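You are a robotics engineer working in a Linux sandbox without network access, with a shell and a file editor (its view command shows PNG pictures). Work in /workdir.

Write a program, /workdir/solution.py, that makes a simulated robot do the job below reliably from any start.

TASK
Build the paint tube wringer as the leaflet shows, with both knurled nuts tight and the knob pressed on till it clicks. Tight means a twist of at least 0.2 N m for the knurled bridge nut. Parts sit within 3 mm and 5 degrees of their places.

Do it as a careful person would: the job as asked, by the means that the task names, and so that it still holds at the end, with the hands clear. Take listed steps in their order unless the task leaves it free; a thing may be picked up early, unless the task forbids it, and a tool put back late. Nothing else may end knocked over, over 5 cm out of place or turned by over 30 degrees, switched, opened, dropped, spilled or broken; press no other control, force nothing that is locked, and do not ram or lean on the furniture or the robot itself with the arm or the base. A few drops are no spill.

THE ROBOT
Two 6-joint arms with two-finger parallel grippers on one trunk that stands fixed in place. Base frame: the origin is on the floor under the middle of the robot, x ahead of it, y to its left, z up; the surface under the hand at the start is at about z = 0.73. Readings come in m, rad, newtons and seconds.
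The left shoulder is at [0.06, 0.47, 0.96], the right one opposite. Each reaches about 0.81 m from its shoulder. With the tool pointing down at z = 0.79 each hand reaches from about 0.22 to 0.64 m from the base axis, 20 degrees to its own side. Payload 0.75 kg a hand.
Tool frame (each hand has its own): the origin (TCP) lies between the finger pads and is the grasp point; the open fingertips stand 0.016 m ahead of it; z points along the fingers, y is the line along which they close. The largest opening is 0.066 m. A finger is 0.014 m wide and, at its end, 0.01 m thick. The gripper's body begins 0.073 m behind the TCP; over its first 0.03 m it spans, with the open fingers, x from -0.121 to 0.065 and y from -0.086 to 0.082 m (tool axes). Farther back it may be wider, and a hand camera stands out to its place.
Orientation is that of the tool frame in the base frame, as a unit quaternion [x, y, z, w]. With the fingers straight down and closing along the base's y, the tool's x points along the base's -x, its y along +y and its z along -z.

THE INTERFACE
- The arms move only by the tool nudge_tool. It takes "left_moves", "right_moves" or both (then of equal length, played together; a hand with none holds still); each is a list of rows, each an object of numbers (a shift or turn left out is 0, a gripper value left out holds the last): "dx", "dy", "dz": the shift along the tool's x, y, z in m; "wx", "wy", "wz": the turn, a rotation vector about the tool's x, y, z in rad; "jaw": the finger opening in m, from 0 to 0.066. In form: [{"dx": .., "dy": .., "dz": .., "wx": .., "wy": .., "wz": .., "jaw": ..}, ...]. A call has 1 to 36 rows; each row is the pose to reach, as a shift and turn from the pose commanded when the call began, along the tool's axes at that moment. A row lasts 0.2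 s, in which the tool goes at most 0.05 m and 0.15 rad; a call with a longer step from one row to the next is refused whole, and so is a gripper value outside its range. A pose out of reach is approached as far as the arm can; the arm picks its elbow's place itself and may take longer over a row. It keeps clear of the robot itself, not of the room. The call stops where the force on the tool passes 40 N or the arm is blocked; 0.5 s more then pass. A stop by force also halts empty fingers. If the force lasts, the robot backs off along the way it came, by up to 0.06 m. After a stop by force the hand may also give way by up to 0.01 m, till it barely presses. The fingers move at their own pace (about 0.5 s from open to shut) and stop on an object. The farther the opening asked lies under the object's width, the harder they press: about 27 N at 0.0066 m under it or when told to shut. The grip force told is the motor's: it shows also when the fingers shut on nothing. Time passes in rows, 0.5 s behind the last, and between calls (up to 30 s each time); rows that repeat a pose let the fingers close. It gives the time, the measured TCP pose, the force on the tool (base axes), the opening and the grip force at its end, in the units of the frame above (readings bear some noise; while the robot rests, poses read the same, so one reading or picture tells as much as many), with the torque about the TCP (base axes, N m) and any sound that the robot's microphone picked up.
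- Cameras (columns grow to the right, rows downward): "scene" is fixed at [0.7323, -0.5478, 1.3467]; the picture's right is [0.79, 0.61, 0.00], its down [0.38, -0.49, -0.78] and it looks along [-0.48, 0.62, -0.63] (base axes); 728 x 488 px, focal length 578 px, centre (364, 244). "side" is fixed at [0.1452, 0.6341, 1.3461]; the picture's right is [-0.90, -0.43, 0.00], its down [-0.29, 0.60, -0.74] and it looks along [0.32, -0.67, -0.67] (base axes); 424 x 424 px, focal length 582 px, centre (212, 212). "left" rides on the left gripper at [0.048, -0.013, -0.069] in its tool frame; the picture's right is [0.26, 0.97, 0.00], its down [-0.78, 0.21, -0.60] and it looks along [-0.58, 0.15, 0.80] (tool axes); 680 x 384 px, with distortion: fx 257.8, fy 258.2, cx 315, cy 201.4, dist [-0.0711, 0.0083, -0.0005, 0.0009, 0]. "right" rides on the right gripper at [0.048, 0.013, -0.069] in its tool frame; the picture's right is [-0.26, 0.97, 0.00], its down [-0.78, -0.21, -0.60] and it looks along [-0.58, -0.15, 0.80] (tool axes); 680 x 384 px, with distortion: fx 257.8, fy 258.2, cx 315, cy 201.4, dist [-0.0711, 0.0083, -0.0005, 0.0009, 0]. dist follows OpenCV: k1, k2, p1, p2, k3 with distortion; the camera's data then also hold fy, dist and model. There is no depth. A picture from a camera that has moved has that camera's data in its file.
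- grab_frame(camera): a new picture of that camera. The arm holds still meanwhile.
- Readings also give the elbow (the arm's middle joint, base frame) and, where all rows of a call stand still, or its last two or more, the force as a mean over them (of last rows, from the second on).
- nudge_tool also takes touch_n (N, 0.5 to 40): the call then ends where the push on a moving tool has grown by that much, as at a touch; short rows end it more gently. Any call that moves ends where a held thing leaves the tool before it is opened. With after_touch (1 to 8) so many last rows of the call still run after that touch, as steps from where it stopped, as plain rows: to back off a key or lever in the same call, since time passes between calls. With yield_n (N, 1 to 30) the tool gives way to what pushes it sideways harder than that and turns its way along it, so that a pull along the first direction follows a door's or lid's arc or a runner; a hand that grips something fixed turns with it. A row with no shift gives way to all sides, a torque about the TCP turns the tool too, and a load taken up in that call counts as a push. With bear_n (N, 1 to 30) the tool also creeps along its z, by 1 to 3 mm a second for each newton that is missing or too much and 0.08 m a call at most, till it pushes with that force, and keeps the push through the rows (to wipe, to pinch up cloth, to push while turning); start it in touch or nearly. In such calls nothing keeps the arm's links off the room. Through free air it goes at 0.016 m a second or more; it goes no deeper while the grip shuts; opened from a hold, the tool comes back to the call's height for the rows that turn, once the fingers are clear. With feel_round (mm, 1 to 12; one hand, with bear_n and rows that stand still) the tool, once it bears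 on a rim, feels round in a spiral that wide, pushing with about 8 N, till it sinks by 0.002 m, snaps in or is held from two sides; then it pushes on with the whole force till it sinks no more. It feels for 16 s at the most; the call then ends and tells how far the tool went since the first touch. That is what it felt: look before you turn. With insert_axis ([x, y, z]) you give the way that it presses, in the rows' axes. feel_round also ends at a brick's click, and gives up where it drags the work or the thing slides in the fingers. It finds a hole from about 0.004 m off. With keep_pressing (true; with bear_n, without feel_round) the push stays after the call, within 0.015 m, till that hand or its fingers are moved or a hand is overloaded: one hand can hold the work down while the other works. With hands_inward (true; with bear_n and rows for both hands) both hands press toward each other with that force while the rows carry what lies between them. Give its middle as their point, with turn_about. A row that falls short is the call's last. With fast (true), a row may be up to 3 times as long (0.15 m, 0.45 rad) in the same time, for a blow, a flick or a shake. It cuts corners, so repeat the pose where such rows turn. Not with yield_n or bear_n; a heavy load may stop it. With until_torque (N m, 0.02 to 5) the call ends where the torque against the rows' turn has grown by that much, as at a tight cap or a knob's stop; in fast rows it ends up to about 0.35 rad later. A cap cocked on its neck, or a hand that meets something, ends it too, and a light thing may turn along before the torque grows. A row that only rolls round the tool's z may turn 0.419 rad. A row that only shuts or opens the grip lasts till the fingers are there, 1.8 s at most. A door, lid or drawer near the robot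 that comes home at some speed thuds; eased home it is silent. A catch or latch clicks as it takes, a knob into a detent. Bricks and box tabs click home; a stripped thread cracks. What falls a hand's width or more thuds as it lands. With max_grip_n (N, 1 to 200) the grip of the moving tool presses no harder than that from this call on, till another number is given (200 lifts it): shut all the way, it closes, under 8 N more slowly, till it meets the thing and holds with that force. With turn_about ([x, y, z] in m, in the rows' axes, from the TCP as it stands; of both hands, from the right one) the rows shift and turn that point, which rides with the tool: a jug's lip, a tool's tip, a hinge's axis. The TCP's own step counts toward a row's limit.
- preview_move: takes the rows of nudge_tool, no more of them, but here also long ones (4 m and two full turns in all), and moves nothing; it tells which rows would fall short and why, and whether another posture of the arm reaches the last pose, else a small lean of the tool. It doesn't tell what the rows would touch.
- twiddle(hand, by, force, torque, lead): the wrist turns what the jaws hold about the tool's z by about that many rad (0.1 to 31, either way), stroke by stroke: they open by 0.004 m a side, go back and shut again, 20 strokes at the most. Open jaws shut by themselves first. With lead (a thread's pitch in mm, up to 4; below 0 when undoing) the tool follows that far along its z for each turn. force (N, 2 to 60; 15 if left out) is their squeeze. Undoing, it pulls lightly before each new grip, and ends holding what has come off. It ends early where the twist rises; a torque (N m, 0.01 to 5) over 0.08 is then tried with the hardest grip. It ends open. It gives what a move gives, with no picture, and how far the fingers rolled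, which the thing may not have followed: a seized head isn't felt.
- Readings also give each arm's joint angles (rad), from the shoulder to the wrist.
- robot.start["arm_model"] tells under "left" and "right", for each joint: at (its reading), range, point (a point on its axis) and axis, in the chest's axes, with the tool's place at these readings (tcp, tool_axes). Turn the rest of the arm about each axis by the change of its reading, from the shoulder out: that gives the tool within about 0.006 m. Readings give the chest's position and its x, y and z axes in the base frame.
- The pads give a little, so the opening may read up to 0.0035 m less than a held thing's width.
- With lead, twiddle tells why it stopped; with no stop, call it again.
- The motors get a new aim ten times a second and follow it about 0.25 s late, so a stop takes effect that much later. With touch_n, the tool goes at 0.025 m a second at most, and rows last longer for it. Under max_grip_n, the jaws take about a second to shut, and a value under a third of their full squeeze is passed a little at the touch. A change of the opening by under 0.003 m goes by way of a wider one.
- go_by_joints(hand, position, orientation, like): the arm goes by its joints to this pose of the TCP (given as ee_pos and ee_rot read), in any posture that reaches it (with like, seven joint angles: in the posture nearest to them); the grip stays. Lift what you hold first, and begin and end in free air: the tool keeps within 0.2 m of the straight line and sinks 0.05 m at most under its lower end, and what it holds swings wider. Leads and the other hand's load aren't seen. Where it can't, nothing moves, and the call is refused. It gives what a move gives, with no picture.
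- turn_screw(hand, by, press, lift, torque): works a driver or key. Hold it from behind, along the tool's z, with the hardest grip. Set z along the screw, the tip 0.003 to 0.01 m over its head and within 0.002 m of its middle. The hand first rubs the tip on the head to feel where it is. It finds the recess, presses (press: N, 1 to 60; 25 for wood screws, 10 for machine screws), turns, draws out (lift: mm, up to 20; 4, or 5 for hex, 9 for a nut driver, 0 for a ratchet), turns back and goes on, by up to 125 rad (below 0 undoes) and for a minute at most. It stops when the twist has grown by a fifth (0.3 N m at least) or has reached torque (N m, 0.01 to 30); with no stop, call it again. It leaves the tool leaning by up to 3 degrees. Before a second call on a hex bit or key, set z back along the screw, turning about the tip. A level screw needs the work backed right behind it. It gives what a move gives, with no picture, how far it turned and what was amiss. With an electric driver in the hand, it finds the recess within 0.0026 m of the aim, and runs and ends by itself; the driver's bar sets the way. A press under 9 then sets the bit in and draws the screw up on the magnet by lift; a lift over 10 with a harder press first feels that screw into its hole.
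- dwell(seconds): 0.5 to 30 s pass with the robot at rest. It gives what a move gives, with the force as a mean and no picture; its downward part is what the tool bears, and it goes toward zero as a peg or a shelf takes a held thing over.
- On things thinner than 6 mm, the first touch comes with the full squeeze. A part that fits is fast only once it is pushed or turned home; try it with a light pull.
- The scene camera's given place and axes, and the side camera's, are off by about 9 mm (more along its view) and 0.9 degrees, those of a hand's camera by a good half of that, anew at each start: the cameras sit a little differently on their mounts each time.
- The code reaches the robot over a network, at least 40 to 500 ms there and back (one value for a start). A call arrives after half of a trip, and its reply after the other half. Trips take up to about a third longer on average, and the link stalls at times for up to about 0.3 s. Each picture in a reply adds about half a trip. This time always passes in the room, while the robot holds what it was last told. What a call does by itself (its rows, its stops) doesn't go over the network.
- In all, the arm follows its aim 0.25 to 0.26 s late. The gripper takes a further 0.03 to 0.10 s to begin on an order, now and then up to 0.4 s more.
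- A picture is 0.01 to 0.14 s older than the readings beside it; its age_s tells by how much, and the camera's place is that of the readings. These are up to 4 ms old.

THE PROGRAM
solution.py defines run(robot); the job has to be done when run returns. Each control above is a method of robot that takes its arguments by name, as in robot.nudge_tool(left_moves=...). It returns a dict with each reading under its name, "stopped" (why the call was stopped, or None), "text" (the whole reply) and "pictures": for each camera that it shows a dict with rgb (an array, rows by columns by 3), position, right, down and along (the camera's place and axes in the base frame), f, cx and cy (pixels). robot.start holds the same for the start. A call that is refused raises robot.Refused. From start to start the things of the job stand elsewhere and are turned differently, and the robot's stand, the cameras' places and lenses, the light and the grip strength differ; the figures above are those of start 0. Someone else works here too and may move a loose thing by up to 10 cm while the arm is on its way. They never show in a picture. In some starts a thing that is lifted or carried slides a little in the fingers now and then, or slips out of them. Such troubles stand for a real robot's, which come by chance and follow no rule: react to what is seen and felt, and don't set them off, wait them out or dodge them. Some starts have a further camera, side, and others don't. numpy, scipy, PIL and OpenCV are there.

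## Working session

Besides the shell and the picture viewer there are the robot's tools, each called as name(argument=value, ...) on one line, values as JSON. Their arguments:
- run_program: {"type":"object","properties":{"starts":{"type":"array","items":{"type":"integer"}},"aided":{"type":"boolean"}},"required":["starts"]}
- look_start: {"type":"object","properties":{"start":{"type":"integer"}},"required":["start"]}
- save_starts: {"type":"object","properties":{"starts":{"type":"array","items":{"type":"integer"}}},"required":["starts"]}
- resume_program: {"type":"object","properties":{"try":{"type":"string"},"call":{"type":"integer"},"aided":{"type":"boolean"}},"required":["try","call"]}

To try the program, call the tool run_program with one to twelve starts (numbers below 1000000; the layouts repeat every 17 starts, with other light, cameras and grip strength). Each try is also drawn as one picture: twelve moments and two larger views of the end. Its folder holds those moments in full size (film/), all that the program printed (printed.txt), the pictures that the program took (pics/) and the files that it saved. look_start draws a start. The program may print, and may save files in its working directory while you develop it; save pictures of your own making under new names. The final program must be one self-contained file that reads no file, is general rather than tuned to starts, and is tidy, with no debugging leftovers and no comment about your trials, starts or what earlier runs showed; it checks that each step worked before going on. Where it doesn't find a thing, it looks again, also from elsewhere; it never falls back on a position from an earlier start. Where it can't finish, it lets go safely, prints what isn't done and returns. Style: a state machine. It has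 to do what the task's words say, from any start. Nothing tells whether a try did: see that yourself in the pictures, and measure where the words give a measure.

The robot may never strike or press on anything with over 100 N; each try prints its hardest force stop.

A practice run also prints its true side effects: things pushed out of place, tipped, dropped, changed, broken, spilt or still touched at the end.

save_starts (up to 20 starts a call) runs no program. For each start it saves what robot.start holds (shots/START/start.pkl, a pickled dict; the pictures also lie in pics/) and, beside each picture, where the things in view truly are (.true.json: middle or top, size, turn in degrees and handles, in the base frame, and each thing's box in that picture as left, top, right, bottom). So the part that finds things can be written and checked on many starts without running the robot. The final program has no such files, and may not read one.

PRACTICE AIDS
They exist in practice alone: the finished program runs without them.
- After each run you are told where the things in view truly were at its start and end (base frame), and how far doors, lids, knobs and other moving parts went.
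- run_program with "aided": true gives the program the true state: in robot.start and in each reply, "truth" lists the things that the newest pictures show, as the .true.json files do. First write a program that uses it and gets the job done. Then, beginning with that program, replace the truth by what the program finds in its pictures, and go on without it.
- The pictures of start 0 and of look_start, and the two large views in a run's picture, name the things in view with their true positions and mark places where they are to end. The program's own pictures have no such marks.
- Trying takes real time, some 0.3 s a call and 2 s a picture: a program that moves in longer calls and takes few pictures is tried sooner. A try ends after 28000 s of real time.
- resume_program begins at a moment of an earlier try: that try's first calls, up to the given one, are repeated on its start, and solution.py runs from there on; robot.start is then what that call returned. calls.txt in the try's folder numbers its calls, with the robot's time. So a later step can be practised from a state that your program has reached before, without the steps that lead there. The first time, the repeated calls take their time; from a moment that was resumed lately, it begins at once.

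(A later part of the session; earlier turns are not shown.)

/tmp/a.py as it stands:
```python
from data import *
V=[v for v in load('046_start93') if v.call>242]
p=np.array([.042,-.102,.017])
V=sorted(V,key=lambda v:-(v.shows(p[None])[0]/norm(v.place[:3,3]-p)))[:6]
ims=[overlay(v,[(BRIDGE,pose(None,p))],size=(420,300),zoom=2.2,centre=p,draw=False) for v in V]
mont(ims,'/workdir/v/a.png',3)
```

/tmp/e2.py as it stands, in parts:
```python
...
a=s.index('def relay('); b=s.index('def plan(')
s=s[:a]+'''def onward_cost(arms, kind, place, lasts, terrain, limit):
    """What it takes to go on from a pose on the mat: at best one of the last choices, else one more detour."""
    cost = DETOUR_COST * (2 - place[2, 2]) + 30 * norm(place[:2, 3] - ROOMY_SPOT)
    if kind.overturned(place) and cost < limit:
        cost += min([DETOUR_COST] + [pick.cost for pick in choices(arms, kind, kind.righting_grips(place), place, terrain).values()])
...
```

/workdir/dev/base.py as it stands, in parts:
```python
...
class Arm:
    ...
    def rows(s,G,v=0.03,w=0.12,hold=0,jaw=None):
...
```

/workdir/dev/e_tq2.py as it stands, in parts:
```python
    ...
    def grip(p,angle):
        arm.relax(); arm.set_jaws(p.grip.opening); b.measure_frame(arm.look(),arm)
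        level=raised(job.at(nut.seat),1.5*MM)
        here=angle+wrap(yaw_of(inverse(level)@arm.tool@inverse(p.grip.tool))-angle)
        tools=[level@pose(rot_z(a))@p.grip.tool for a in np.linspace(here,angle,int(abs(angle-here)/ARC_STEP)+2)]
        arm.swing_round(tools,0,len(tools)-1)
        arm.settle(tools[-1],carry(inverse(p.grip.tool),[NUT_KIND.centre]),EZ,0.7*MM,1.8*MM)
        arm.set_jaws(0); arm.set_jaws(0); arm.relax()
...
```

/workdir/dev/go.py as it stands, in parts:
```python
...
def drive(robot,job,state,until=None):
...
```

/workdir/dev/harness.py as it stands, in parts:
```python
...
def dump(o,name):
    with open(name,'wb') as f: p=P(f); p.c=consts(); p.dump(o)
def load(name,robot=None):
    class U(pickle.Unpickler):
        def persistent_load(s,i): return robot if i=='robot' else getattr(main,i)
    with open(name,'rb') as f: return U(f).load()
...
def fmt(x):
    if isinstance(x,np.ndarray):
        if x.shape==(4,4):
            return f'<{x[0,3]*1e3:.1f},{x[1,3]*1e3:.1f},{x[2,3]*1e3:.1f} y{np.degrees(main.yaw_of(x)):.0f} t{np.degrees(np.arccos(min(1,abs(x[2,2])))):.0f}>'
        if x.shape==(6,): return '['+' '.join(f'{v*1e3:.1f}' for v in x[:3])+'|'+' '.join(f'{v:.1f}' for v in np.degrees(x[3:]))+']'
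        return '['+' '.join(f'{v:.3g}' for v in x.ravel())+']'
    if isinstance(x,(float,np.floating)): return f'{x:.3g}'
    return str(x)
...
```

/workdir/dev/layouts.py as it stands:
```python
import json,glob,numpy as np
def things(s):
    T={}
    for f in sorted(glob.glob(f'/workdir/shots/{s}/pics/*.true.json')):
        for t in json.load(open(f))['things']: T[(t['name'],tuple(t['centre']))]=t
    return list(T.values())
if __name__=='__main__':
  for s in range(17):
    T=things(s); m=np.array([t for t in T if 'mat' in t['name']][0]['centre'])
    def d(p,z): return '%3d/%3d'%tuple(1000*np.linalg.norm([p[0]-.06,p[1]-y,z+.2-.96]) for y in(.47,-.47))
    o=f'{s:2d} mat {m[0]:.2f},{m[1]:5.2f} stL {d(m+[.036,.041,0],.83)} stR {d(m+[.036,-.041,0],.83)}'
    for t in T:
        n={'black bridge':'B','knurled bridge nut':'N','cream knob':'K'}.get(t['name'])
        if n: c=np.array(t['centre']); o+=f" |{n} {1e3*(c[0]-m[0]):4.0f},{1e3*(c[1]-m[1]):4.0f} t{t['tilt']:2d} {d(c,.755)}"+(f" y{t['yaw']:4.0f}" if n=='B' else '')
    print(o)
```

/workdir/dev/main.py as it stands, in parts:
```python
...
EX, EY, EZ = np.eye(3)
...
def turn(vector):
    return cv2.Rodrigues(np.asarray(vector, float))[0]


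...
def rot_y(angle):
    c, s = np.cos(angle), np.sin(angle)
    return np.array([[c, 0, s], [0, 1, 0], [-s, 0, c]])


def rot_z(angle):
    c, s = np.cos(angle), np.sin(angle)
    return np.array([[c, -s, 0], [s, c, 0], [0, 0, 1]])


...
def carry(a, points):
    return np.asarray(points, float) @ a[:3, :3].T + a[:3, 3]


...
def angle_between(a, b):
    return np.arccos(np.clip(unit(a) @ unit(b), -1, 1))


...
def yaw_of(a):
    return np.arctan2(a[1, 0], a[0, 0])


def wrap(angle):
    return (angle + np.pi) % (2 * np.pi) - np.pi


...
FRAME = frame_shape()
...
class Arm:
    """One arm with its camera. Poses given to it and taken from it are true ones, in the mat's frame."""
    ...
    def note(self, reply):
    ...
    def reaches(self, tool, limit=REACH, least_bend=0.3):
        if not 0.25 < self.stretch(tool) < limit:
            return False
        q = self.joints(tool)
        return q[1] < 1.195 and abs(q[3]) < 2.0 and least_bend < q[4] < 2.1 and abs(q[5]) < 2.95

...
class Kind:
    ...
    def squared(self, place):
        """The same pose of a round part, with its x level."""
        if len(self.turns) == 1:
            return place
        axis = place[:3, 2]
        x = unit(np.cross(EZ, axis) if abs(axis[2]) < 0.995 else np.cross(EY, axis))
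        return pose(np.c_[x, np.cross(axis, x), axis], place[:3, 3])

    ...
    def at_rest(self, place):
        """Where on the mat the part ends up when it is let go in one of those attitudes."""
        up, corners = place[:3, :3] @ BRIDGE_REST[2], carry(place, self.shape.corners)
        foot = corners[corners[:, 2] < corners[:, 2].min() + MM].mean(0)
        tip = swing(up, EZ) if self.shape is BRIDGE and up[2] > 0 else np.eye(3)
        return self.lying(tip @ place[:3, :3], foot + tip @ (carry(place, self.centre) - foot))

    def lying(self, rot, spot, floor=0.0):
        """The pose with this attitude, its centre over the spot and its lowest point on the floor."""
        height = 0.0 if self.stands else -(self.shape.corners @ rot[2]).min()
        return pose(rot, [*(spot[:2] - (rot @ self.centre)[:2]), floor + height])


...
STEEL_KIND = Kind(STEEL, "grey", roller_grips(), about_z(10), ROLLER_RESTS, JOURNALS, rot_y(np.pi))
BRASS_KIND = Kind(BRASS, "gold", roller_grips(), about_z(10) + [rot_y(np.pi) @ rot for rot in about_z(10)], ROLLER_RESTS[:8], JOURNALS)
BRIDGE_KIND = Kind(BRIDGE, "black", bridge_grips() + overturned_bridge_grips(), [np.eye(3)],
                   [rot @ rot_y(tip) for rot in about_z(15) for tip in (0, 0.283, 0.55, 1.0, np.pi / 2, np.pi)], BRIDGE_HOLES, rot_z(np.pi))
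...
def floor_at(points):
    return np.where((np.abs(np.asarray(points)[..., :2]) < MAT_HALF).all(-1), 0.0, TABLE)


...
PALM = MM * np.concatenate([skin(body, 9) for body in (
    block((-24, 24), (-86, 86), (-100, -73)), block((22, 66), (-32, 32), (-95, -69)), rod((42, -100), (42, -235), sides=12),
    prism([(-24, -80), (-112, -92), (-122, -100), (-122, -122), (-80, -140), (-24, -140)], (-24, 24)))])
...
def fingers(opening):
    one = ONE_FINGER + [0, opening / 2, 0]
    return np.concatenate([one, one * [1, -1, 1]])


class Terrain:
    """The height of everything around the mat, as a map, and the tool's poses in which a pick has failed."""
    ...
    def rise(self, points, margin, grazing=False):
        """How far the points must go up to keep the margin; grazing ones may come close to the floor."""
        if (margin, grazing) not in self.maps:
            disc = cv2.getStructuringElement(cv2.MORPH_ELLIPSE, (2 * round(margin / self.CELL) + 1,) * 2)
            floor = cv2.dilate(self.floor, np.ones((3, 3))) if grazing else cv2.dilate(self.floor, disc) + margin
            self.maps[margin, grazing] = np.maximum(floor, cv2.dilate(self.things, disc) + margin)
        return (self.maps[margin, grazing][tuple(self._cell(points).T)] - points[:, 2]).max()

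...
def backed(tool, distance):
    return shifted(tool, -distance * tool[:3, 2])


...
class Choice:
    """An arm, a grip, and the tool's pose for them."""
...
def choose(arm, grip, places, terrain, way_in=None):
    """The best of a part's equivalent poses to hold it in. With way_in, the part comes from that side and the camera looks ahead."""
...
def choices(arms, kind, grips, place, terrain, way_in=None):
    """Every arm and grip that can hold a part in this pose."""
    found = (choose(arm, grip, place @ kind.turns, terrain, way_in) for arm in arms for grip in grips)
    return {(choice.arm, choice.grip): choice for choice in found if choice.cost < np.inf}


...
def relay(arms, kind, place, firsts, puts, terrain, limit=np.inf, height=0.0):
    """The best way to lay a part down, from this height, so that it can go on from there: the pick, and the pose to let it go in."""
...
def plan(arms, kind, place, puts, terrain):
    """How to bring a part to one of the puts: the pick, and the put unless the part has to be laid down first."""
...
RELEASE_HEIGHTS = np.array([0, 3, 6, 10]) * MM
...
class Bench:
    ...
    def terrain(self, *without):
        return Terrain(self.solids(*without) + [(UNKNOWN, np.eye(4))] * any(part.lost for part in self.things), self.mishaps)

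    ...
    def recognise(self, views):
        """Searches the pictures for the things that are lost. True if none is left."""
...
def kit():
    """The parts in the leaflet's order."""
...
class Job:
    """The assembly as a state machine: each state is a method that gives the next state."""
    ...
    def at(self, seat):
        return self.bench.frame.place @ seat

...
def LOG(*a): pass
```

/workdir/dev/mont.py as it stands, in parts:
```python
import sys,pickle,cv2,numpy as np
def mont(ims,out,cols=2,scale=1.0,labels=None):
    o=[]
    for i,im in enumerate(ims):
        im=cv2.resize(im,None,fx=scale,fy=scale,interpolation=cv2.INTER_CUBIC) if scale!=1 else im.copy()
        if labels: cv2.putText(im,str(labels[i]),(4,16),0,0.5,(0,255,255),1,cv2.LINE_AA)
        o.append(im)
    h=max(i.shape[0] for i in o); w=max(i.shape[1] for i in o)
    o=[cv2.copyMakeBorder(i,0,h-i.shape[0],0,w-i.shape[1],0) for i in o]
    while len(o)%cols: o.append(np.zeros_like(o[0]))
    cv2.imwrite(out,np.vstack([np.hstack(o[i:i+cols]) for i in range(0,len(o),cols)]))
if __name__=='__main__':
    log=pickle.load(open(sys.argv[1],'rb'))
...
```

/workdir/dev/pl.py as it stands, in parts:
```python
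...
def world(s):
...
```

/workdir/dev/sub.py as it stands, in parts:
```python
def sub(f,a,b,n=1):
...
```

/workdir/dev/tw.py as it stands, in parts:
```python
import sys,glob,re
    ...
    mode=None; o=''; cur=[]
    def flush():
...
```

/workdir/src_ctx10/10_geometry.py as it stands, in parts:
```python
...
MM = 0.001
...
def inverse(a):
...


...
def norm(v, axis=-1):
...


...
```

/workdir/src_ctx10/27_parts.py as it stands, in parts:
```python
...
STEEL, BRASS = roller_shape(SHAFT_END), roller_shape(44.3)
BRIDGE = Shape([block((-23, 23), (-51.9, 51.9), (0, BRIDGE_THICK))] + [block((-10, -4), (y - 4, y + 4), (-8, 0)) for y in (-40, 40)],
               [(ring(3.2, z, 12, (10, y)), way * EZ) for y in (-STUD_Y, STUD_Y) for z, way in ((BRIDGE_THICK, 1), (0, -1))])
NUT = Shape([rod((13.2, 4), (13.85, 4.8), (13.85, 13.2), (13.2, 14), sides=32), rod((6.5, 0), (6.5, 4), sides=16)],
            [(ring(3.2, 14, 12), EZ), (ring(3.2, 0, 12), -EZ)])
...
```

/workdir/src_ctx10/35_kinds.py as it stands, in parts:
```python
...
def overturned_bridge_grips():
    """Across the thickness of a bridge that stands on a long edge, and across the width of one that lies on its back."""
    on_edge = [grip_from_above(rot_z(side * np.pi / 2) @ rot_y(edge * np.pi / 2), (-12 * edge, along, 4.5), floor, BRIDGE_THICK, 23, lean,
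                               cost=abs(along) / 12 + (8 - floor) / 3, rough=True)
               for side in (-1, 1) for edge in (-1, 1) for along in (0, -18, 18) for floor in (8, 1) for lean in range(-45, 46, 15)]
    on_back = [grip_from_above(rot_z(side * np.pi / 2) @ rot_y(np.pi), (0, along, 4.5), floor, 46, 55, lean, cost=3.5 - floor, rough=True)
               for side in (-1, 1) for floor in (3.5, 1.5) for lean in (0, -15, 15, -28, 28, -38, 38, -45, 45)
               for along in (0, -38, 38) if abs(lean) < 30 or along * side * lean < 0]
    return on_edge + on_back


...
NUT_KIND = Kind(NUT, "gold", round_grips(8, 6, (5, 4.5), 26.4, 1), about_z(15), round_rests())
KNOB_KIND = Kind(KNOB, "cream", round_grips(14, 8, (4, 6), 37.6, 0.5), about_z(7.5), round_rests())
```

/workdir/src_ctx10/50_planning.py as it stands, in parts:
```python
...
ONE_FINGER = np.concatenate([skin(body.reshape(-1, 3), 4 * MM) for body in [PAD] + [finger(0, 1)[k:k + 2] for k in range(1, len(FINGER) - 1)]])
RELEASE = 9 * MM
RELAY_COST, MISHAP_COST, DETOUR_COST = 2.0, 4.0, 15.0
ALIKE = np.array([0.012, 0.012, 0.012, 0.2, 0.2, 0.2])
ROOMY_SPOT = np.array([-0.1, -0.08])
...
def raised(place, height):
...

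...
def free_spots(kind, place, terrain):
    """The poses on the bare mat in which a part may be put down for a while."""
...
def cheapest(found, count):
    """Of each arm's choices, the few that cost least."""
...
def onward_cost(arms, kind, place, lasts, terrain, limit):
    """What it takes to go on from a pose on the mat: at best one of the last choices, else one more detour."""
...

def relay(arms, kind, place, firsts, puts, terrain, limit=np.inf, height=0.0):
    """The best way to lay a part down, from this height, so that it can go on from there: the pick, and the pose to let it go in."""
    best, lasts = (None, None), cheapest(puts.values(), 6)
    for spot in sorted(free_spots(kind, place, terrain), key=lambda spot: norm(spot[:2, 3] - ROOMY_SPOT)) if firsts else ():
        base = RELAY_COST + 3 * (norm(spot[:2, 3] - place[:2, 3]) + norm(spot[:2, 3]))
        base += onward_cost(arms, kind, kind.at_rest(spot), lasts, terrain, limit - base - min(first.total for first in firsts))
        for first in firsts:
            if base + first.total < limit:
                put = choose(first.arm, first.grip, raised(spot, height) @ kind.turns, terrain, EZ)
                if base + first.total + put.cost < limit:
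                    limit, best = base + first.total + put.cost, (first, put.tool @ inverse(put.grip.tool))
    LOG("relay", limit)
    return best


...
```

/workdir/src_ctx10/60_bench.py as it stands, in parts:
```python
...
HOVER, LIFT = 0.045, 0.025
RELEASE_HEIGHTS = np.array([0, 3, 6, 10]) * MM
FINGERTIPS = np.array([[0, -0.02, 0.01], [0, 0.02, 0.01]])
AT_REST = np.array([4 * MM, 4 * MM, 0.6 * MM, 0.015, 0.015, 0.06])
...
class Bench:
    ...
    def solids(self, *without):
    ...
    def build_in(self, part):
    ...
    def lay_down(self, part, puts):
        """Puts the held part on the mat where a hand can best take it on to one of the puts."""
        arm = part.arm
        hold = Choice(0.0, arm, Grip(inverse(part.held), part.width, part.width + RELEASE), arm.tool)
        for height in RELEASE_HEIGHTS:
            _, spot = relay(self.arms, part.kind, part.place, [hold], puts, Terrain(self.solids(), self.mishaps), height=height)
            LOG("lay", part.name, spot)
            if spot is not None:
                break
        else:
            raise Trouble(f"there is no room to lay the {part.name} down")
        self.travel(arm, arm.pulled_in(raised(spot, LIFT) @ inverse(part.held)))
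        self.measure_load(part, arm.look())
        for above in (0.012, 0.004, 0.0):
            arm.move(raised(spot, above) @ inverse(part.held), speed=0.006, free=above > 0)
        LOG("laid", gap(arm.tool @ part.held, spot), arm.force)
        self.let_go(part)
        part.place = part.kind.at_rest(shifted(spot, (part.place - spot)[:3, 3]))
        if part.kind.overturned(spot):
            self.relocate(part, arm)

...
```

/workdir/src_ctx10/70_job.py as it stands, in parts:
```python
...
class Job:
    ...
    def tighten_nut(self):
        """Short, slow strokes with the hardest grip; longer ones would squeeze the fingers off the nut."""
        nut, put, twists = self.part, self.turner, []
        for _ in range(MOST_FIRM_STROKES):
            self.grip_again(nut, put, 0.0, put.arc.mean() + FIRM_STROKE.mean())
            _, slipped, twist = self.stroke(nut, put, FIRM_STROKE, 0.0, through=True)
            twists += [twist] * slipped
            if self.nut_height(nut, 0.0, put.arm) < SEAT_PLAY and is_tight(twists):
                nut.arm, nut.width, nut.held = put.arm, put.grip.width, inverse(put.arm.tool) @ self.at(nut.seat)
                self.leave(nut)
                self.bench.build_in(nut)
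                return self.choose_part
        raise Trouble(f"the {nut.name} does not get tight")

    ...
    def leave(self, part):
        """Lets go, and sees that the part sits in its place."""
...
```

View /workdir/v/a.png

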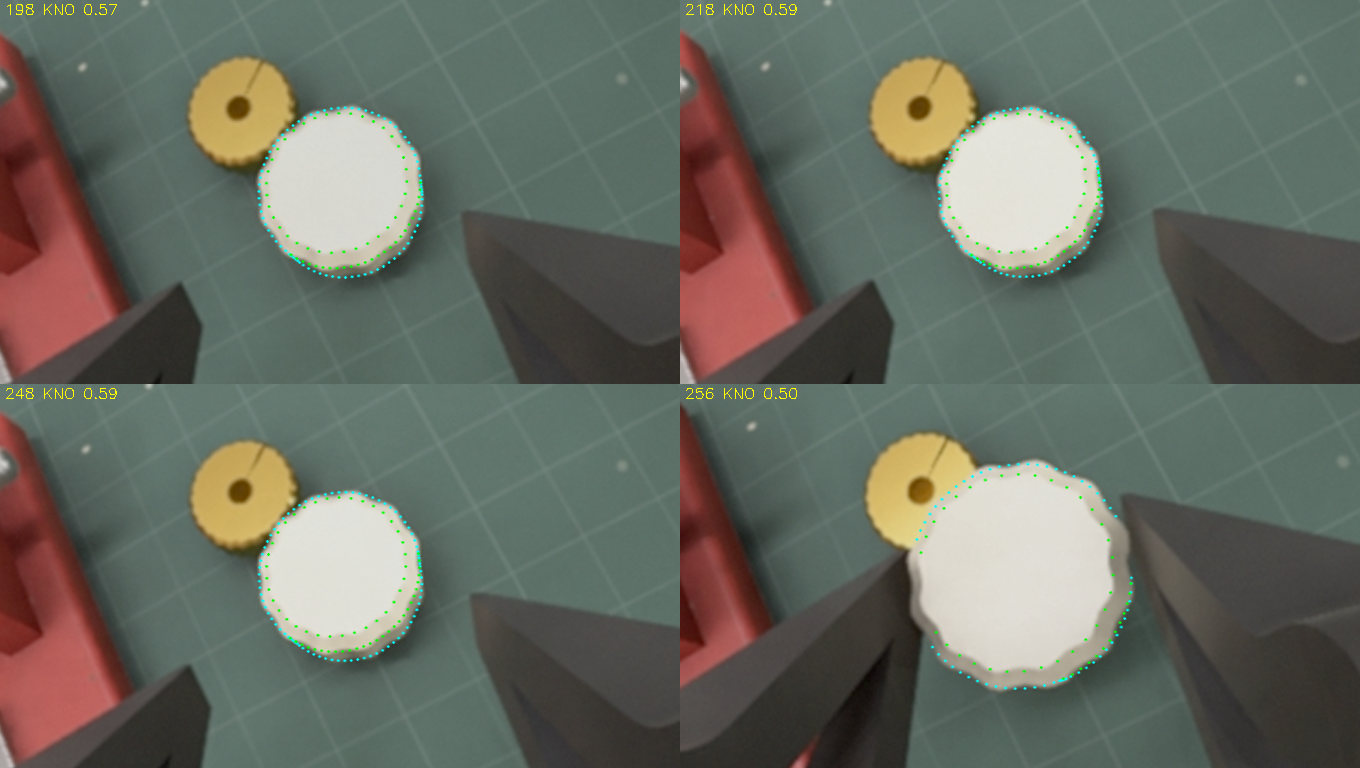

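```bash
cd /workdir/dev; echo $PYTHONPATH; PYTHONPATH=.:$PYTHONPATH python3 /tmp/a.py
```

```text
(no output)
```

View /workdir/v/a.png

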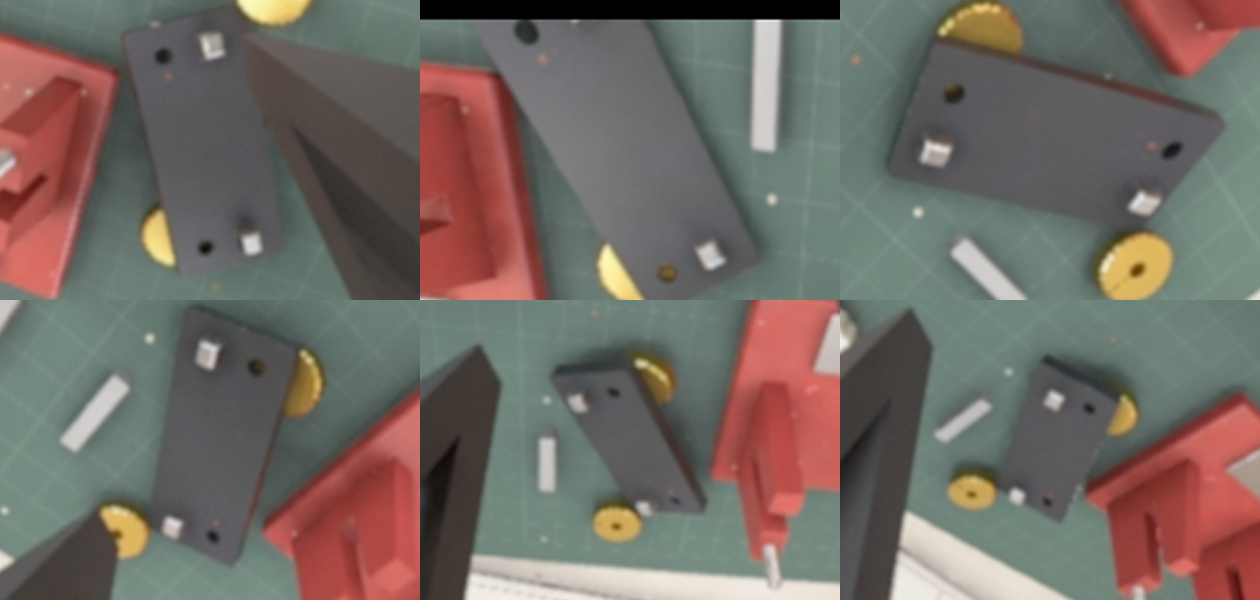

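```bash
cd /workdir/dev; grep -n "def fmt" -A8 harness.py; grep -n "def resume" -A14 harness.py | tail -20; cat > /tmp/b.py <<'X'
from data import *
import main,time
job=H.load('/workdir/runs/046_start93/state_88.pkl'); job=job[0] if isinstance(job,tuple) else job
b=job.bench
V=[v for v in load('046_start93') if v.call>242]
for p in b.things: p.lost=True; p.arm=None
print(b.recognise(V[-36:]))
H.dump(job,'/tmp/job93.pkl')
for p in b.things: print(p.name,H.fmt(p.place))
X
PYTHONPATH=.:$PYTHONPATH python3 /tmp/b.py
```

```text
65:def fmt(x):
66-    if isinstance(x,np.ndarray):
67-        if x.shape==(4,4):
68-            return f'<{x[0,3]*1e3:.1f},{x[1,3]*1e3:.1f},{x[2,3]*1e3:.1f} y{np.degrees(main.yaw_of(x)):.0f} t{np.degrees(np.arccos(min(1,abs(x[2,2])))):.0f}>'
69-        if x.shape==(6,): return '['+' '.join(f'{v*1e3:.1f}' for v in x[:3])+'|'+' '.join(f'{v:.1f}' for v in np.degrees(x[3:]))+']'
70-        return '['+' '.join(f'{v:.3g}' for v in x.ravel())+']'
71-    if isinstance(x,(float,np.floating)): return f'{x:.3g}'
72-    return str(x)
73-def wrap(robot,n=0,echo=False):
81:def resume(robot,run,n,echo=False):
82-    robot=wrap(robot,n,echo); return robot,load(f'/workdir/runs/{run}/state_{n}.pkl',robot)
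83:def resume_at(robot,run,state,n):
84-    """job of a nearby state, arm bookkeeping as it was after call n"""
85-    robot=wrap(robot,n); job=load(f'/workdir/runs/{run}/state_{state}.pkl',robot)
86-    for a in job.bench.arms:
87-        m=[m for m in fits(run,'moves') if m['n']<=n and m['side']==a.side][-1]
88-        a.note(robot.start); a.command=main.forward(a.shoulder,m['cmd'][-1]); a.aim=m['aim']; a.ways=m['ways']; a.friction.state=m['lag']
89-    return robot,job
True
frame <-0.1,0.2,-0.0 y0 t0>
steel roller <-60.3,174.9,14.7 y0 t89>
brass roller <39.7,175.0,14.5 y0 t89>
bridge <42.1,-101.8,16.8 y119 t21>
left nut <107.2,-103.9,-0.0 y-0 t0>
right nut <1.8,-99.7,4.3 y-62 t8>
knob <72.1,-231.1,0.0 y0 t0>
```

```bash
cd /workdir/dev; cat > /tmp/c.py <<'X'
from data import *
import main,time
job=H.load('/tmp/job93.pkl'); b=job.bench; br=b.parts[2]; place=br.place
print(place.round(3)*[1,1,1,1000]); np.set_printoptions(precision=2); print(place[2,:3])
T=b.terrain(br); rows=[]
for g in BRIDGE_KIND.grips:
    tool=place@g.tool
    if tool[2,2]>-0.4: continue
    tips=np.concatenate([carry(backed(tool,d),fingers(g.opening)) for d in (0,.008,.02,.045)]); palm=carry(tool,PALM)
    r=[a.reaches(tool) for a in b.arms]
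    rows.append((max(T.rise(tips,.002,True),T.rise(palm,.004))*1e3,T.rise(tips,.002,True)*1e3,T.rise(palm,.004)*1e3,r,g.width,np.degrees(angle_between(tool[:3,2],-EZ)),g.tool[:3,3]*1e3))
for r in sorted(rows,key=lambda r:r[0])[:14]: print(*[f'{x:.1f}' if isinstance(x,float) else x for x in r])
X
PYTHONPATH=.:$PYTHONPATH python3 /tmp/c.py
```

```text
[[  -0.5    0.9   -0.2   42. ]
 [   0.8    0.5    0.3 -102. ]
 [   0.4    0.    -0.9   17. ]
 [   0.     0.     0.  1000. ]]
[ 0.37  0.   -0.93]
2.6 2.6 -39.6 [False, False] 0.0 34.7 [ -0.     8.46 -11.41]
2.6 2.6 -27.0 [False, False] 0.0 26.0 [ -0.     4.22 -11.27]
2.6 2.6 -42.6 [False, False] 0.0 26.0 [ -0.     4.22 -11.27]
2.6 2.6 -28.2 [False, np.True_] 0.0 21.5 [ -0.   0. -10.]
2.6 2.6 -28.2 [False, np.False_] 0.0 21.5 [ -0.   0. -10.]
2.6 2.6 -9.2 [False, False] 0.0 34.7 [ -0.   -29.54 -11.41]
2.6 2.6 -39.6 [False, np.True_] 0.0 26.0 [ -0.   -33.78 -11.27]
2.6 2.6 -37.3 [False, np.True_] 0.0 26.0 [ -0.   -33.78 -11.27]
2.6 2.6 -39.6 [False, np.True_] 0.0 26.0 [ -0.   -42.22 -11.27]
2.6 2.6 -37.2 [False, np.False_] 0.0 26.0 [ -0.   -42.22 -11.27]
2.6 2.6 -37.4 [False, np.True_] 0.0 21.5 [ -0. -38. -10.]
2.6 2.6 -34.9 [False, np.False_] 0.0 21.5 [ -0. -38. -10.]
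2.6 2.6 -41.1 [False, np.False_] 0.0 34.8 [ -0.   -46.46 -11.41]
2.6 2.6 -39.4 [False, np.False_] 0.0 34.8 [ -0.   -46.46 -11.41]
```

```bash
cd /workdir/dev; cat > pt.py <<'X'
# share of randomly tilted lying parts that some hand can take: pt.py N
from pl import *
import main
N=int(sys.argv[1]); K=[p.seat for p in kit()]
for name,att in [('bridge','up'),('bridge','back'),('bridge','edge'),('nut','up'),('nut','back'),('nut','edge'),('knob','up'),('knob','back'),('knob','edge')]:
    if len(sys.argv)>2 and name not in sys.argv[2]: continue
    rng=np.random.default_rng(1); fails=[]; t0=time.time()
    for i in range(N):
        s=int(rng.integers(17)); L,R,P,fixed,m=world(s); kind,p0=P.pop({'nut':'nut1'}.get(name,name))
        P['steel']=(STEEL_KIND,K[0]); P['brass']=(BRASS_KIND,K[1])
        if name!='bridge': P['bridge']=(BRIDGE_KIND,K[2])
        T=Terrain(fixed+[(FRAME,np.eye(4))]+[(k.shape,p) for k,p in P.values()])
        rot={'edge':rot_y(np.pi/2*rng.choice([-1,1])),'back':rot_y(np.pi),'up':np.eye(3)}[att]
        tilt=rng.uniform(0,.55)*(att!='edge' or .4); az=rng.uniform(0,7)
        if name=='bridge': az=np.pi/2*rng.choice([-1,1])+rng.normal(0,.35)
        rot=turn(tilt*np.array([np.cos(az),np.sin(az),0]))@rot
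        for _ in range(1000):
            xy=p0[:3,3]*rng.uniform(.3,1)+np.r_[rng.normal(0,.03,2),0]; place=kind.lying(rot_z(rng.uniform(0,7))@rot,xy,floor_at(xy)); pts=carry(place,kind.shape.points)
            if T.rise(pts+[0,0,1e-4],.002,True)<=0 and (xy+m)[0]>.2: break
        place=kind.squared(place)
        if not any(choose(a,g,place@kind.turns,T).cost<np.inf for g in kind.grips for a in (R,L)): fails.append(f'{s}{H.fmt(place)}{np.degrees(tilt):.0f}')
    print(name,att,len(fails),'/',N,f'{time.time()-t0:.0f}s',*fails[:7],flush=True)
X
(python3 pt.py 40 bridge > /tmp/p1.txt &  python3 pt.py 25 nut,knob > /tmp/p2.txt; wait); cat /tmp/p1.txt /tmp/p2.txt
```

```text
bridge up 0 / 40 16s
bridge back 10 / 40 7s 8<66.3,-122.2,26.8 y-129 t30>30 15<-1.2,-143.6,21.1 y-22 t31>31 2<-54.2,-149.8,21.0 y-28 t30>30 10<28.1,-101.6,16.4 y90 t17>17 11<31.6,-117.9,25.6 y93 t30>30 10<27.8,-133.7,20.6 y-29 t31>31 8<52.2,-152.5,20.2 y137 t28>28
bridge edge 1 / 40 7s 8<136.3,-122.7,27.6 y-146 t79>12
nut up 1 / 25 17s 10<89.3,-77.8,0.0 y-0 t0>0
nut back 1 / 25 17s 10<79.7,-28.7,16.7 y-173 t13>13
nut edge 2 / 25 50s 10<93.8,-70.0,13.9 y-30 t90>0 16<87.0,52.3,12.7 y-111 t79>11
knob up 1 / 25 13s 2<162.3,-19.2,2.0 y-161 t12>12
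knob back 1 / 25 10s 2<160.2,-13.0,25.9 y19 t12>12
knob edge 0 / 25 19s
```

```bash
cd /workdir/dev; cat > pm.py <<'X'
# map of where an upright part cannot be taken: pm.py KIND LAYOUT
from pl import *
name,s=sys.argv[1],int(sys.argv[2]); K=[p.seat for p in kit()]
L,R,P,fixed,m=world(s); kind={'nut':NUT_KIND,'knob':KNOB_KIND}[name]
T=Terrain(fixed+[(FRAME,np.eye(4)),(STEEL,K[0]),(BRASS,K[1]),(BRIDGE,K[2])]+[(NUT,K[3]),(NUT,K[4])]*(name=='knob'))
print(name,s,m.round(2))
for x in np.arange(.16,.03,-.02):
    o=''
    for y in np.arange(.24,-.25,-.02):
        place=kind.squared(kind.lying(np.eye(3),np.array([x,y])))
        if T.rise(carry(place,kind.shape.points)+[0,0,1e-4],.002,True)>0: o+='#'; continue
        o+='.' if any(choose(a,g,place@kind.turns,T).cost<np.inf for g in kind.grips[::-1][::3] for a in ((R,L) if y<0 else (L,R))) else 'X'
    print(f'{x:.2f}',o,flush=True)
X
python3 layouts.py | cut -c1-200; (python3 pm.py nut 10 > /tmp/p1.txt &  python3 pm.py knob 2 > /tmp/p2.txt; wait); cat /tmp/p1.txt /tmp/p2.txt
```

```text
 0 mat 0.39, 0.03 stL 545/656 stR 608/591 |B   26,-259 t15 784/429 y 139 |N  102,  77 t 0 564/720 |N -114,-247 t 0 720/332 |K -107,  25 t 0 471/570
 1 mat 0.44, 0.03 stL 580/686 stR 639/623 |B   -1,-221 t16 761/470 y 120 |N -115, -59 t 0 565/514 |N  121, -80 t 0 722/653 |K  103,  85 t 0 599/758
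 2 mat 0.49, 0.08 stL 586/755 stR 638/693 |B  -95,-266 t 0 736/439 y  -7 |N  106, 154 t 0 585/884 |N -144,-183 t 0 640/465 |K  147,-106 t 0 760/728
 3 mat 0.34, 0.03 stL 513/630 stR 579/561 |B  120,   7 t16 589/645 y  67 |N -126,-248 t 0 705/295 |N  -37,-150 t 0 638/426 |K   57,-115 t 0 649/511
 4 mat 0.39, 0.08 stL 510/698 stR 569/630 |B   95,-106 t16 653/614 y -20 |N  -12,-206 t 0 675/468 |N -146,-157 t 0 577/433 |K  -98, -59 t 0 505/543
 5 mat 0.34, 0.13 stL 440/718 stR 499/645 |B   33,-140 t 5 573/556 y -79 |N  136,-158 t 0 648/606 |N  -62,-146 t 0 532/503 |K  -42,-273 t39 657/404
 6 mat 0.44, 0.03 stL 580/686 stR 639/623 |B -137,-239 t 7 721/356 y  88 |N -118, 117 t 0 415/670 |N  123,-111 t 0 746/635 |K -127, -20 t 0 525/542
 7 mat 0.44,-0.07 stL 653/610 stR 717/553 |B   21,-162 t 4 808/466 y -80 |N   35,-267 t44 907/435 |N  147, -19 t 0 768/650 |K -130,-200 t 0 781/320
 8 mat 0.34, 0.13 stL 440/718 stR 499/645 |B   94,-167 t 2 630/572 y-172 |N  107,-104 t 0 589/629 |N   -1, -97 t 0 518/575 |K   72,-231 t 0 670/509
 9 mat 0.49, 0.18 stL 532/836 stR 575/770 |B   85,-217 t16 722/672 y-164 |N  153,  74 t 0 621/929 |N  -35,-248 t 0 667/563 |K -119,-253 t 0 625/504
10 mat 0.49, 0.18 stL 532/836 stR 575/770 |B   18,-116 t16 604/697 y-180 |N   89, -38 t 0 613/802 |N   17,-294 t 0 735/571 |K  -66,-301 t 0 694/504
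11 mat 0.49,-0.02 stL 650/680 stR 709/623 |B   19,-151 t16 782/539 y 122 |N  109, -77 t 0 782/655 |N -143, -33 t 0 596/506 |K  107,-162 t 0 844/609
12 mat 0.44, 0.08 stL 547/726 stR 603/661 |B  139, -51 t16 681/719 y  89 |N  116, 158 t 0 547/864 |N -101,-215 t 0 666/435 |K  -56,-331 t 0 790/391
13 mat 0.39, 0.08 stL 510/698 stR 569/630 |B   96,-259 t33 776/515 y 178 |N  -15,-258 t 0 720/429 |N  140, -76 t 0 661/667 |K  -67,-192 t 0 638/444
14 mat 0.44, 0.03 stL 580/686 stR 639/623 |B  -48,-264 t14 778/407 y-126 |N  102,  98 t 0 591/768 |N  120,  35 t 0 643/732 |K -142,-147 t 0 633/425
15 mat 0.44,-0.02 stL 616/647 stR 678/587 |B   56,-228 t 4 840/489 y  14 |N  100, -78 t 0 743/607 |N   -2,-109 t 0 708/509 |K -135,-271 t39 799/303
16 mat 0.44, 0.13 stL 517/767 stR 568/700 |B   36,-276 t13 743/527 y -86 |N  124,  56 t 0 578/827 |N -109, -42 t 0 468/620 |K -126, 121 t 0 335/764
nut 10 [0.5 0.2 0.7]
0.16 ..............XXX.XXXXX..
0.14 ...............XXX.......
0.12 ..............XXX........
0.10 ...............XXXX####..
0.08 ...............XX.X####..
0.06 .##..##..#######...####..
0.04 .##..##..#######X..####..
knob 2 [0.5 0.1 0.7]
0.16 ............XXXXX........
0.14 .............XXX.........
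0.12 .............XX..........
0.10 ............XXX....####..
0.08 .........#######..######.
0.06 ###..##..#######..######.
0.04 ###..##..#######..######.
```

```bash
cd /workdir/dev; python3 tw.py "044*" | cut -c1-230; grep -h "measure" ../runs/04[34]*/log.txt | awk '$NF<0.4' | head -20
```

```text
044_start101 
   arc42 lean5 1:0.31sw0.5 || 10:0.33sw0.7 10:0.36sw1.1
   arc41 lean0 1:0.28sw0.7 || 10:0.32sw1.1 10:0.29sw1.3 10:0.31sw1.4 10:0.36sw1.6
044_start105 
   arc41 lean20 1:0.06sw0.9 || 10:0.08w0.5 10:0.08w0.3 10:0.07w0.3 10:0.06w0.4 10:0.07w0.5 10:0.07w0.5 10:0.07w0.3 10:0.09w0.3 10:0.08w0.5 10:0.09w0.5 10:0.08w0.5 10:0.07w0.5
   arc42 lean5 1:0.39sw0.8 || 10:0.43sw1.1 10:0.41sw0.9
   arc28 lean20 1:0.39sw0.7 || 10:0.32sw1.2 10:0.34sw1.4
044_start112 
   arc43 lean10 1:0.29sw0.6 || 10:0.46sw0.4 10:0.43sw0.5
   arc28 lean5 1:0.30sw0.4 || 10:0.39sw1.3 10:0.46sw2.4
044_start87 
   arc21 lean15 1:0.28sw1.3 || 10:0.42sw0.7 10:0.37sw0.9
   arc16 lean35 1:0.16sw1.7 || 10:0.24sw1.7 10:0.27sw1.9 10:0.31sw1.6 10:0.26sw0.9
044_start89 
   arc43 lean20 1:0.30sw0.6 || 10:0.28sw0.8 10:0.32sw0.7 10:0.35sw1.3
   arc24 lean30 1:0.18sw0.4 || 10:0.20sw2.1 10:0.21sw1.6 10:0.24sw1.8 4:0.14w2.3 4:0.13w2.8 10:0.23sw1.4 10:0.23sw1.6 10:0.25sw1.4 10:0.23sw0.9
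044_start90 
   arc42 lean5 1:0.33sw1.1 || 10:0.42sw0.9 10:0.36sw1.0
   arc40 lean25 1:0.30sw1.8 || 10:0.32sw0.7 10:0.28sw1.4 10:0.29sw1.9 8:0.27sw2.5
044_start91 
044_start97 
   arc42 lean5 1:0.28sw1.1 || 10:0.28sw0.4 10:0.38sw1.1
   arc19 lean30 1:0.28sw1.4 || 10:0.24sw1.8 10:0.22sw1.1 10:0.26sw1.0 10:0.25sw0.7 10:0.28sw1.0
044_start98 
   arc41 lean20 1:0.37sw0.1 || 10:0.31sw1.2 10:0.32sw0.8 10:0.27sw1.3 10:0.33sw1.4
   arc41 lean0 1:0.38sw0.8 || 10:0.39sw0.8 10:0.35sw0.5
044_start99 
   arc23 lean15 1:0.27sw1.9 || 10:0.36sw0.9 10:0.30sw1.4
   arc16 lean35 1:0.34sw1.0 || 10:0.26sw1.3 10:0.24sw1.2 10:0.28sw1.4 10:0.27sw1.3
655 measure knob [-0.5 0.5 -0.8|0.4 0.3 0.4] 0
665 measure knob [-0.3 0.3 -0.8|0.3 0.2 0.7] 0
675 measure knob [-0.4 0.3 -0.8|0.3 0.3 0.4] 0
214 measure left nut [-1.1 5.0 0.0|0.0 0.0 0.0] 0
722 measure knob [2.4 2.8 -0.3|-0.2 0.2 -0.1] 0
626 measure knob [0.1 0.0 -0.2|-0.1 -0.0 0.6] 0.378
233 measure left nut [1.7 1.1 0.0|0.0 0.1 -0.1] 0
371 measure right nut [0.3 0.8 0.0|-0.0 0.0 0.0] 0
604 measure knob [-0.4 -0.2 -0.3|-0.1 -0.2 0.5] 0.353
255 measure left nut [-0.4 -0.3 -0.1|0.1 -0.1 0.0] 0.355
432 measure right nut [-0.0 -0.0 -0.1|-0.0 0.0 0.0] 0.335
448 measure right nut [0.0 -0.0 0.0|-0.0 0.1 0.0] 0.334
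469 measure right nut [0.0 0.0 -0.0|-0.1 0.1 0.0] 0.342
486 measure right nut [0.0 0.0 -0.0|-0.1 0.0 0.0] 0.35
501 measure right nut [0.0 0.1 -0.0|-0.1 0.1 0.0] 0.344
521 measure right nut [0.1 -0.0 0.1|-0.0 0.0 0.0] 0.344
551 measure right nut [0.0 0.1 -0.0|-0.1 0.1 -0.0] 0.344
205 measure bridge [7.3 2.2 -0.5|0.5 4.1 2.6] 0.212
238 measure bridge [7.3 1.0 -0.2|-0.1 3.8 2.4] 0.251
270 measure bridge [-2.9 -0.4 -0.1|-0.1 -0.3 -2.4] 0.159
```

```bash
cd /workdir/dev; cat > /tmp/e.py <<'X'
from sub import sub
sub('35_kinds.py','''(0, along, 4.5), floor, 46, 55, lean, cost=3.5 - floor, rough=True)
               for side in (-1, 1) for floor in (3.5, 1.5) for lean in (0, -15, 15, -28, 28, -38, 38, -45, 45)
               for along in (0, -38, 38) if abs(lean) < 30 or along * side * lean < 0]''',
'''(0, along, 4.5), floor, 46, 55, lean, skew, 3.5 - floor + abs(skew) / 3, rough=True)
               for side in (-1, 1) for floor in (3.5, 1.5) for lean in (0, -15, 15, -28, 28, -38, 38, -45, 45)
               for skew in (0, -8, 8, -15, 15) for along in (0, -38, 38) if abs(lean) < 30 or along * side * lean < 0]''')
sub('70_job.py','''                self.leave(nut)
                self.bench.build_in(nut)
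''','''                self.leave(nut)
                self.bench.build_in(nut)
                print(f"The {nut.name} is tight, at a twist of {max(twists):.2f} N m.")
''')
X
PYTHONPATH=.:$PYTHONPATH python3 /tmp/e.py; cd ..; ./build.sh; cd dev; python3 pt.py 40 bridge; PYTHONPATH=.:$PYTHONPATH python3 /tmp/b.py >/dev/null;  PYTHONPATH=.:$PYTHONPATH python3 /tmp/c.py | head -12
```

```text
bridge up 0 / 40 22s
bridge back 0 / 40 9s
bridge edge 1 / 40 9s 8<136.3,-122.7,27.6 y-146 t79>12
[[  -0.5    0.9   -0.2   42. ]
 [   0.8    0.5    0.3 -102. ]
 [   0.4    0.    -0.9   17. ]
 [   0.     0.     0.  1000. ]]
[ 0.37  0.   -0.93]
-3.0 -3.0 -31.5 [np.True_, np.True_] 0.0 16.4 [  4.08  -4.22 -10.73]
-3.0 -3.0 -32.6 [np.True_, np.True_] 0.0 16.4 [  4.08  -4.22 -10.73]
-2.4 -2.4 -17.6 [False, False] 0.0 30.8 [  2.21   8.46 -11.26]
-2.4 -2.4 -15.3 [False, False] 0.0 20.0 [  2.19   4.22 -11.11]
-2.4 -2.4 -16.2 [False, False] 0.0 20.0 [  2.19   4.22 -11.11]
-2.3 -2.3 -17.3 [False, np.True_] 0.0 13.5 [ 2.02  0.   -9.86]
-2.3 -2.3 -19.0 [False, np.True_] 0.0 13.5 [ 2.02 -0.   -9.86]
```

```bash
cd /workdir/dev; cat > /tmp/d.py <<'X'
from data import *
import main,time
job=H.load('/tmp/job93.pkl'); b=job.bench; br=b.parts[2]; place=br.place; kind=BRIDGE_KIND; b.mishaps=[]
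T=b.terrain(br); L,R=b.arms; lean=lambda t:np.degrees(angle_between(t[:3,2],-EZ))
puts=choices(b.arms,kind,kind.fine_grips,job.at(br.seat),T,EZ); t0=time.time()
for k in range(5):
    pk,put=plan([L,R],kind,place,puts,T)
    if pk is None: print('NONE'); break
    print(pk.arm.side,lean(pk.tool),pk.total,put and 'OK',time.time()-t0)
    if put is not None: break
    for h in RELEASE_HEIGHTS:
        _,spot=relay([L,R],kind,place,[Choice(0,pk.arm,pk.grip,pk.tool)],puts,T,height=h)
        if spot is not None: break
    place=kind.squared(kind.at_rest(spot)); print('  ',H.fmt(spot),H.fmt(place),place[2,2])
X
PYTHONPATH=.:$PYTHONPATH python3 /tmp/d.py; sed -n 60,80p harness.py; python3 - <<'X'
import json,glob
f=sorted(glob.glob('/workdir/shots/*/pics/*left.true.json'))[0]; print(open(f).read()[:700])
X
```

```text
NONE
            while 1: out.append(pickle.load(f))
        except EOFError: return out
def views(run):
    import glob
    return [load(f) for f in sorted(glob.glob(f'/workdir/runs/{run}/views/*.pkl'))]
def fmt(x):
    if isinstance(x,np.ndarray):
        if x.shape==(4,4):
            return f'<{x[0,3]*1e3:.1f},{x[1,3]*1e3:.1f},{x[2,3]*1e3:.1f} y{np.degrees(main.yaw_of(x)):.0f} t{np.degrees(np.arccos(min(1,abs(x[2,2])))):.0f}>'
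        if x.shape==(6,): return '['+' '.join(f'{v*1e3:.1f}' for v in x[:3])+'|'+' '.join(f'{v:.1f}' for v in np.degrees(x[3:]))+']'
        return '['+' '.join(f'{v:.3g}' for v in x.ravel())+']'
    if isinstance(x,(float,np.floating)): return f'{x:.3g}'
    return str(x)
def wrap(robot,n=0,echo=False):
    robot=Proxy(robot); robot.n=n; log_views(main); f=open('log.txt','a')
    def LOG(*a):
        line=f'{robot.n} '+' '.join(map(fmt,a)); print(line,file=f,flush=True)
        if echo: print(line)
    main.LOG=LOG
    return robot
def save(robot,o,tag=''): dump(o,f'state_{robot.n}.pkl'); main.LOG('== state',robot.n,tag,f't={robot.clock}')
{"time_s": 0.0, "things": [{"name": "steel drive roller", "centre": [0.329, 0.193, 0.753], "size": [0.022, 0.022, 0.112], "yaw": 0.0, "tilt": 90, "foot_top_z": [0.74, 0.766], "box": [333, 58, 432, 94]}, {"name": "brass roller", "centre": [0.429, 0.205, 0.753], "size": [0.022, 0.022, 0.089], "yaw": 0.0, "tilt": 90, "foot_top_z": [0.74, 0.766], "box": [331, 144, 398, 170]}, {"name": "black bridge", "centre": [0.416, -0.229, 0.742], "size": [0.104, 0.046, 0.017], "yaw": 139.0, "tilt": 15, "foot_top_z": [0.723, 0.76], "box": [-18, 29, 45, 114]}, {"name": "knurled bridge nut", "centre": [0.492, 0.107, 0.745], "size": [0.027, 0.027, 0.014], "yaw": -39.0, "tilt": 0, "foot_top_z": [0.738, 0.752], "b
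```

```bash
cd /workdir/dev; cat > /tmp/e.py <<'X'
from sub import sub
sub('50_planning.py','''def relay(arms, kind, place, firsts, puts, terrain, limit=np.inf, height=0.0):
    """The best way to lay a part down, from this height, so that it can go on from there: the pick, and the pose to let it go in."""
    best, lasts = (None, None), cheapest(puts.values(), 6)
    for spot in sorted(free_spots(kind, place, terrain), key=lambda spot: norm(spot[:2, 3] - ROOMY_SPOT)) if firsts else ():
        base = RELAY_COST + 3 * (norm(spot[:2, 3] - place[:2, 3]) + norm(spot[:2, 3]))
        base += onward_cost(arms, kind, kind.at_rest(spot), lasts, terrain, limit - base - min(first.total for first in firsts))
        for first in firsts:
            if base + first.total < limit:
                put = choose(first.arm, first.grip, raised(spot, height) @ kind.turns, terrain, EZ)
                if base + first.total + put.cost < limit:
                    limit, best = base + first.total + put.cost, (first, put.tool @ inverse(put.grip.tool))
    LOG("relay", limit)
''','''def relay(arms, kind, place, firsts, puts, terrain, limit=np.inf):
    """The best way to lay a part down so that it can go on from there: the pick, and the pose to let it go in.
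    That is a little above the mat only where there is no other way."""
    best, lasts = (None, None), cheapest(puts.values(), 6)
    spots = sorted(free_spots(kind, place, terrain), key=lambda spot: norm(spot[:2, 3] - ROOMY_SPOT)) if firsts else []
    for height in RELEASE_HEIGHTS:
        for spot in spots:
            base = RELAY_COST + 3 * (norm(spot[:2, 3] - place[:2, 3]) + norm(spot[:2, 3]))
            base += onward_cost(arms, kind, kind.at_rest(spot), lasts, terrain, limit - base - min(first.total for first in firsts))
            for first in firsts:
                if base + first.total < limit:
                    put = choose(first.arm, first.grip, raised(spot, height) @ kind.turns, terrain, EZ)
                    if base + first.total + put.cost < limit:
                        limit, best = base + first.total + put.cost, (first, put.tool @ inverse(put.grip.tool))
        if limit < np.inf:
            break
    LOG("relay", limit)
''')
sub('50_planning.py','''RELEASE = 9 * MM
''','''RELEASE = 9 * MM
RELEASE_HEIGHTS = np.array([0, 3, 6, 10]) * MM
''')
sub('60_bench.py','''RELEASE_HEIGHTS = np.array([0, 3, 6, 10]) * MM
''','')
sub('60_bench.py','''        for height in RELEASE_HEIGHTS:
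            _, spot = relay(self.arms, part.kind, part.place, [hold], puts, Terrain(self.solids(), self.mishaps), height=height)
            LOG("lay", part.name, spot)
            if spot is not None:
                break
        else:
''','''        _, spot = relay(self.arms, part.kind, part.place, [hold], puts, Terrain(self.solids(), self.mishaps))
        LOG("lay", part.name, spot)
        if spot is None:
''')
import re
for f in ('pr.py','/tmp/d.py'):
    s=open(f).read(); s=re.sub(r'( +)for h in RELEASE_HEIGHTS:\n +(_,spot=.*),height=h\)\n.*break\n',r'\1\2)\n',s); open(f,'w').write(s)
X
PYTHONPATH=.:$PYTHONPATH python3 /tmp/e.py; cd ..; ./build.sh; cd dev; PYTHONPATH=.:$PYTHONPATH python3 /tmp/d.py
```

```text
right 13.498545036120122 8.561386561175091 None 16.891159534454346
   <-35.0,-150.0,12.0 y-135 t0> <-35.0,-150.0,9.0 y-135 t0> -1.0
right 38.00000000014667 5.123183383553097 None 35.91183590888977
   <-101.9,-115.6,50.9 y45 t78> <-65.1,-135.6,6.6 y58 t16> 0.9602220478624657
left 6.214705603251415 0.7926458914208896 OK 49.18574261665344
```

```bash
cd /workdir/dev; cat > tq.py <<'X'
"""dev: whole job with a capped grip; logs the nut's true yaw near the seat"""
import sys; sys.path.insert(0,'/workdir/dev')
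import main,go,harness as H,numpy as np
def run(robot,cap=20):
    def set_jaws(self,opening):
        self.note(self.robot.nudge_tool(**{self.side+'_moves':[{'jaw':float(opening)}]*3},max_grip_n=cap))
    robot=H.wrap(robot); job=main.Job(robot)
    plain=main.Arm.set_jaws
    def jaws(self,opening): (set_jaws if job.part is not None and job.part.kind is main.NUT_KIND else plain)(self,opening)
    main.Arm.set_jaws=jaws
    swing=main.Arm.swing_round
    def f(self,tools,first,last,wait=1):
        swing(self,tools,first,last,wait)
        if wait==2 and last-first==1 and robot.truth is not None:
            nut=job.part; want=main.carry(main.inverse(self.model.base),job.at(nut.seat)[:3,3])
            r=robot.grab_frame(camera=self.side)
            c=[t for t in r.get('truth') or [] if 'nut' in t['name']]
            if c:
                t=min(c,key=lambda t:main.norm(np.array(t['centre'])-want))
                hand=np.degrees(main.yaw_of(self.tool@main.inverse(job.turner.grip.tool)))
                main.LOG('TRUE',t['yaw'],t['centre'][2],hand,self.torque[2],self.reply[self.side+'_gripper_force'],self.opening*1e3)
    main.Arm.swing_round=f
    go.drive(robot,job,job.look_round)
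X
printf "import sys; sys.path.insert(0,'/workdir/dev')\nimport tq\ndef run(robot):\n    tq.run(robot)\n" > /workdir/solution.py; python3 -c "import tq"
```

```text
(no output)
```

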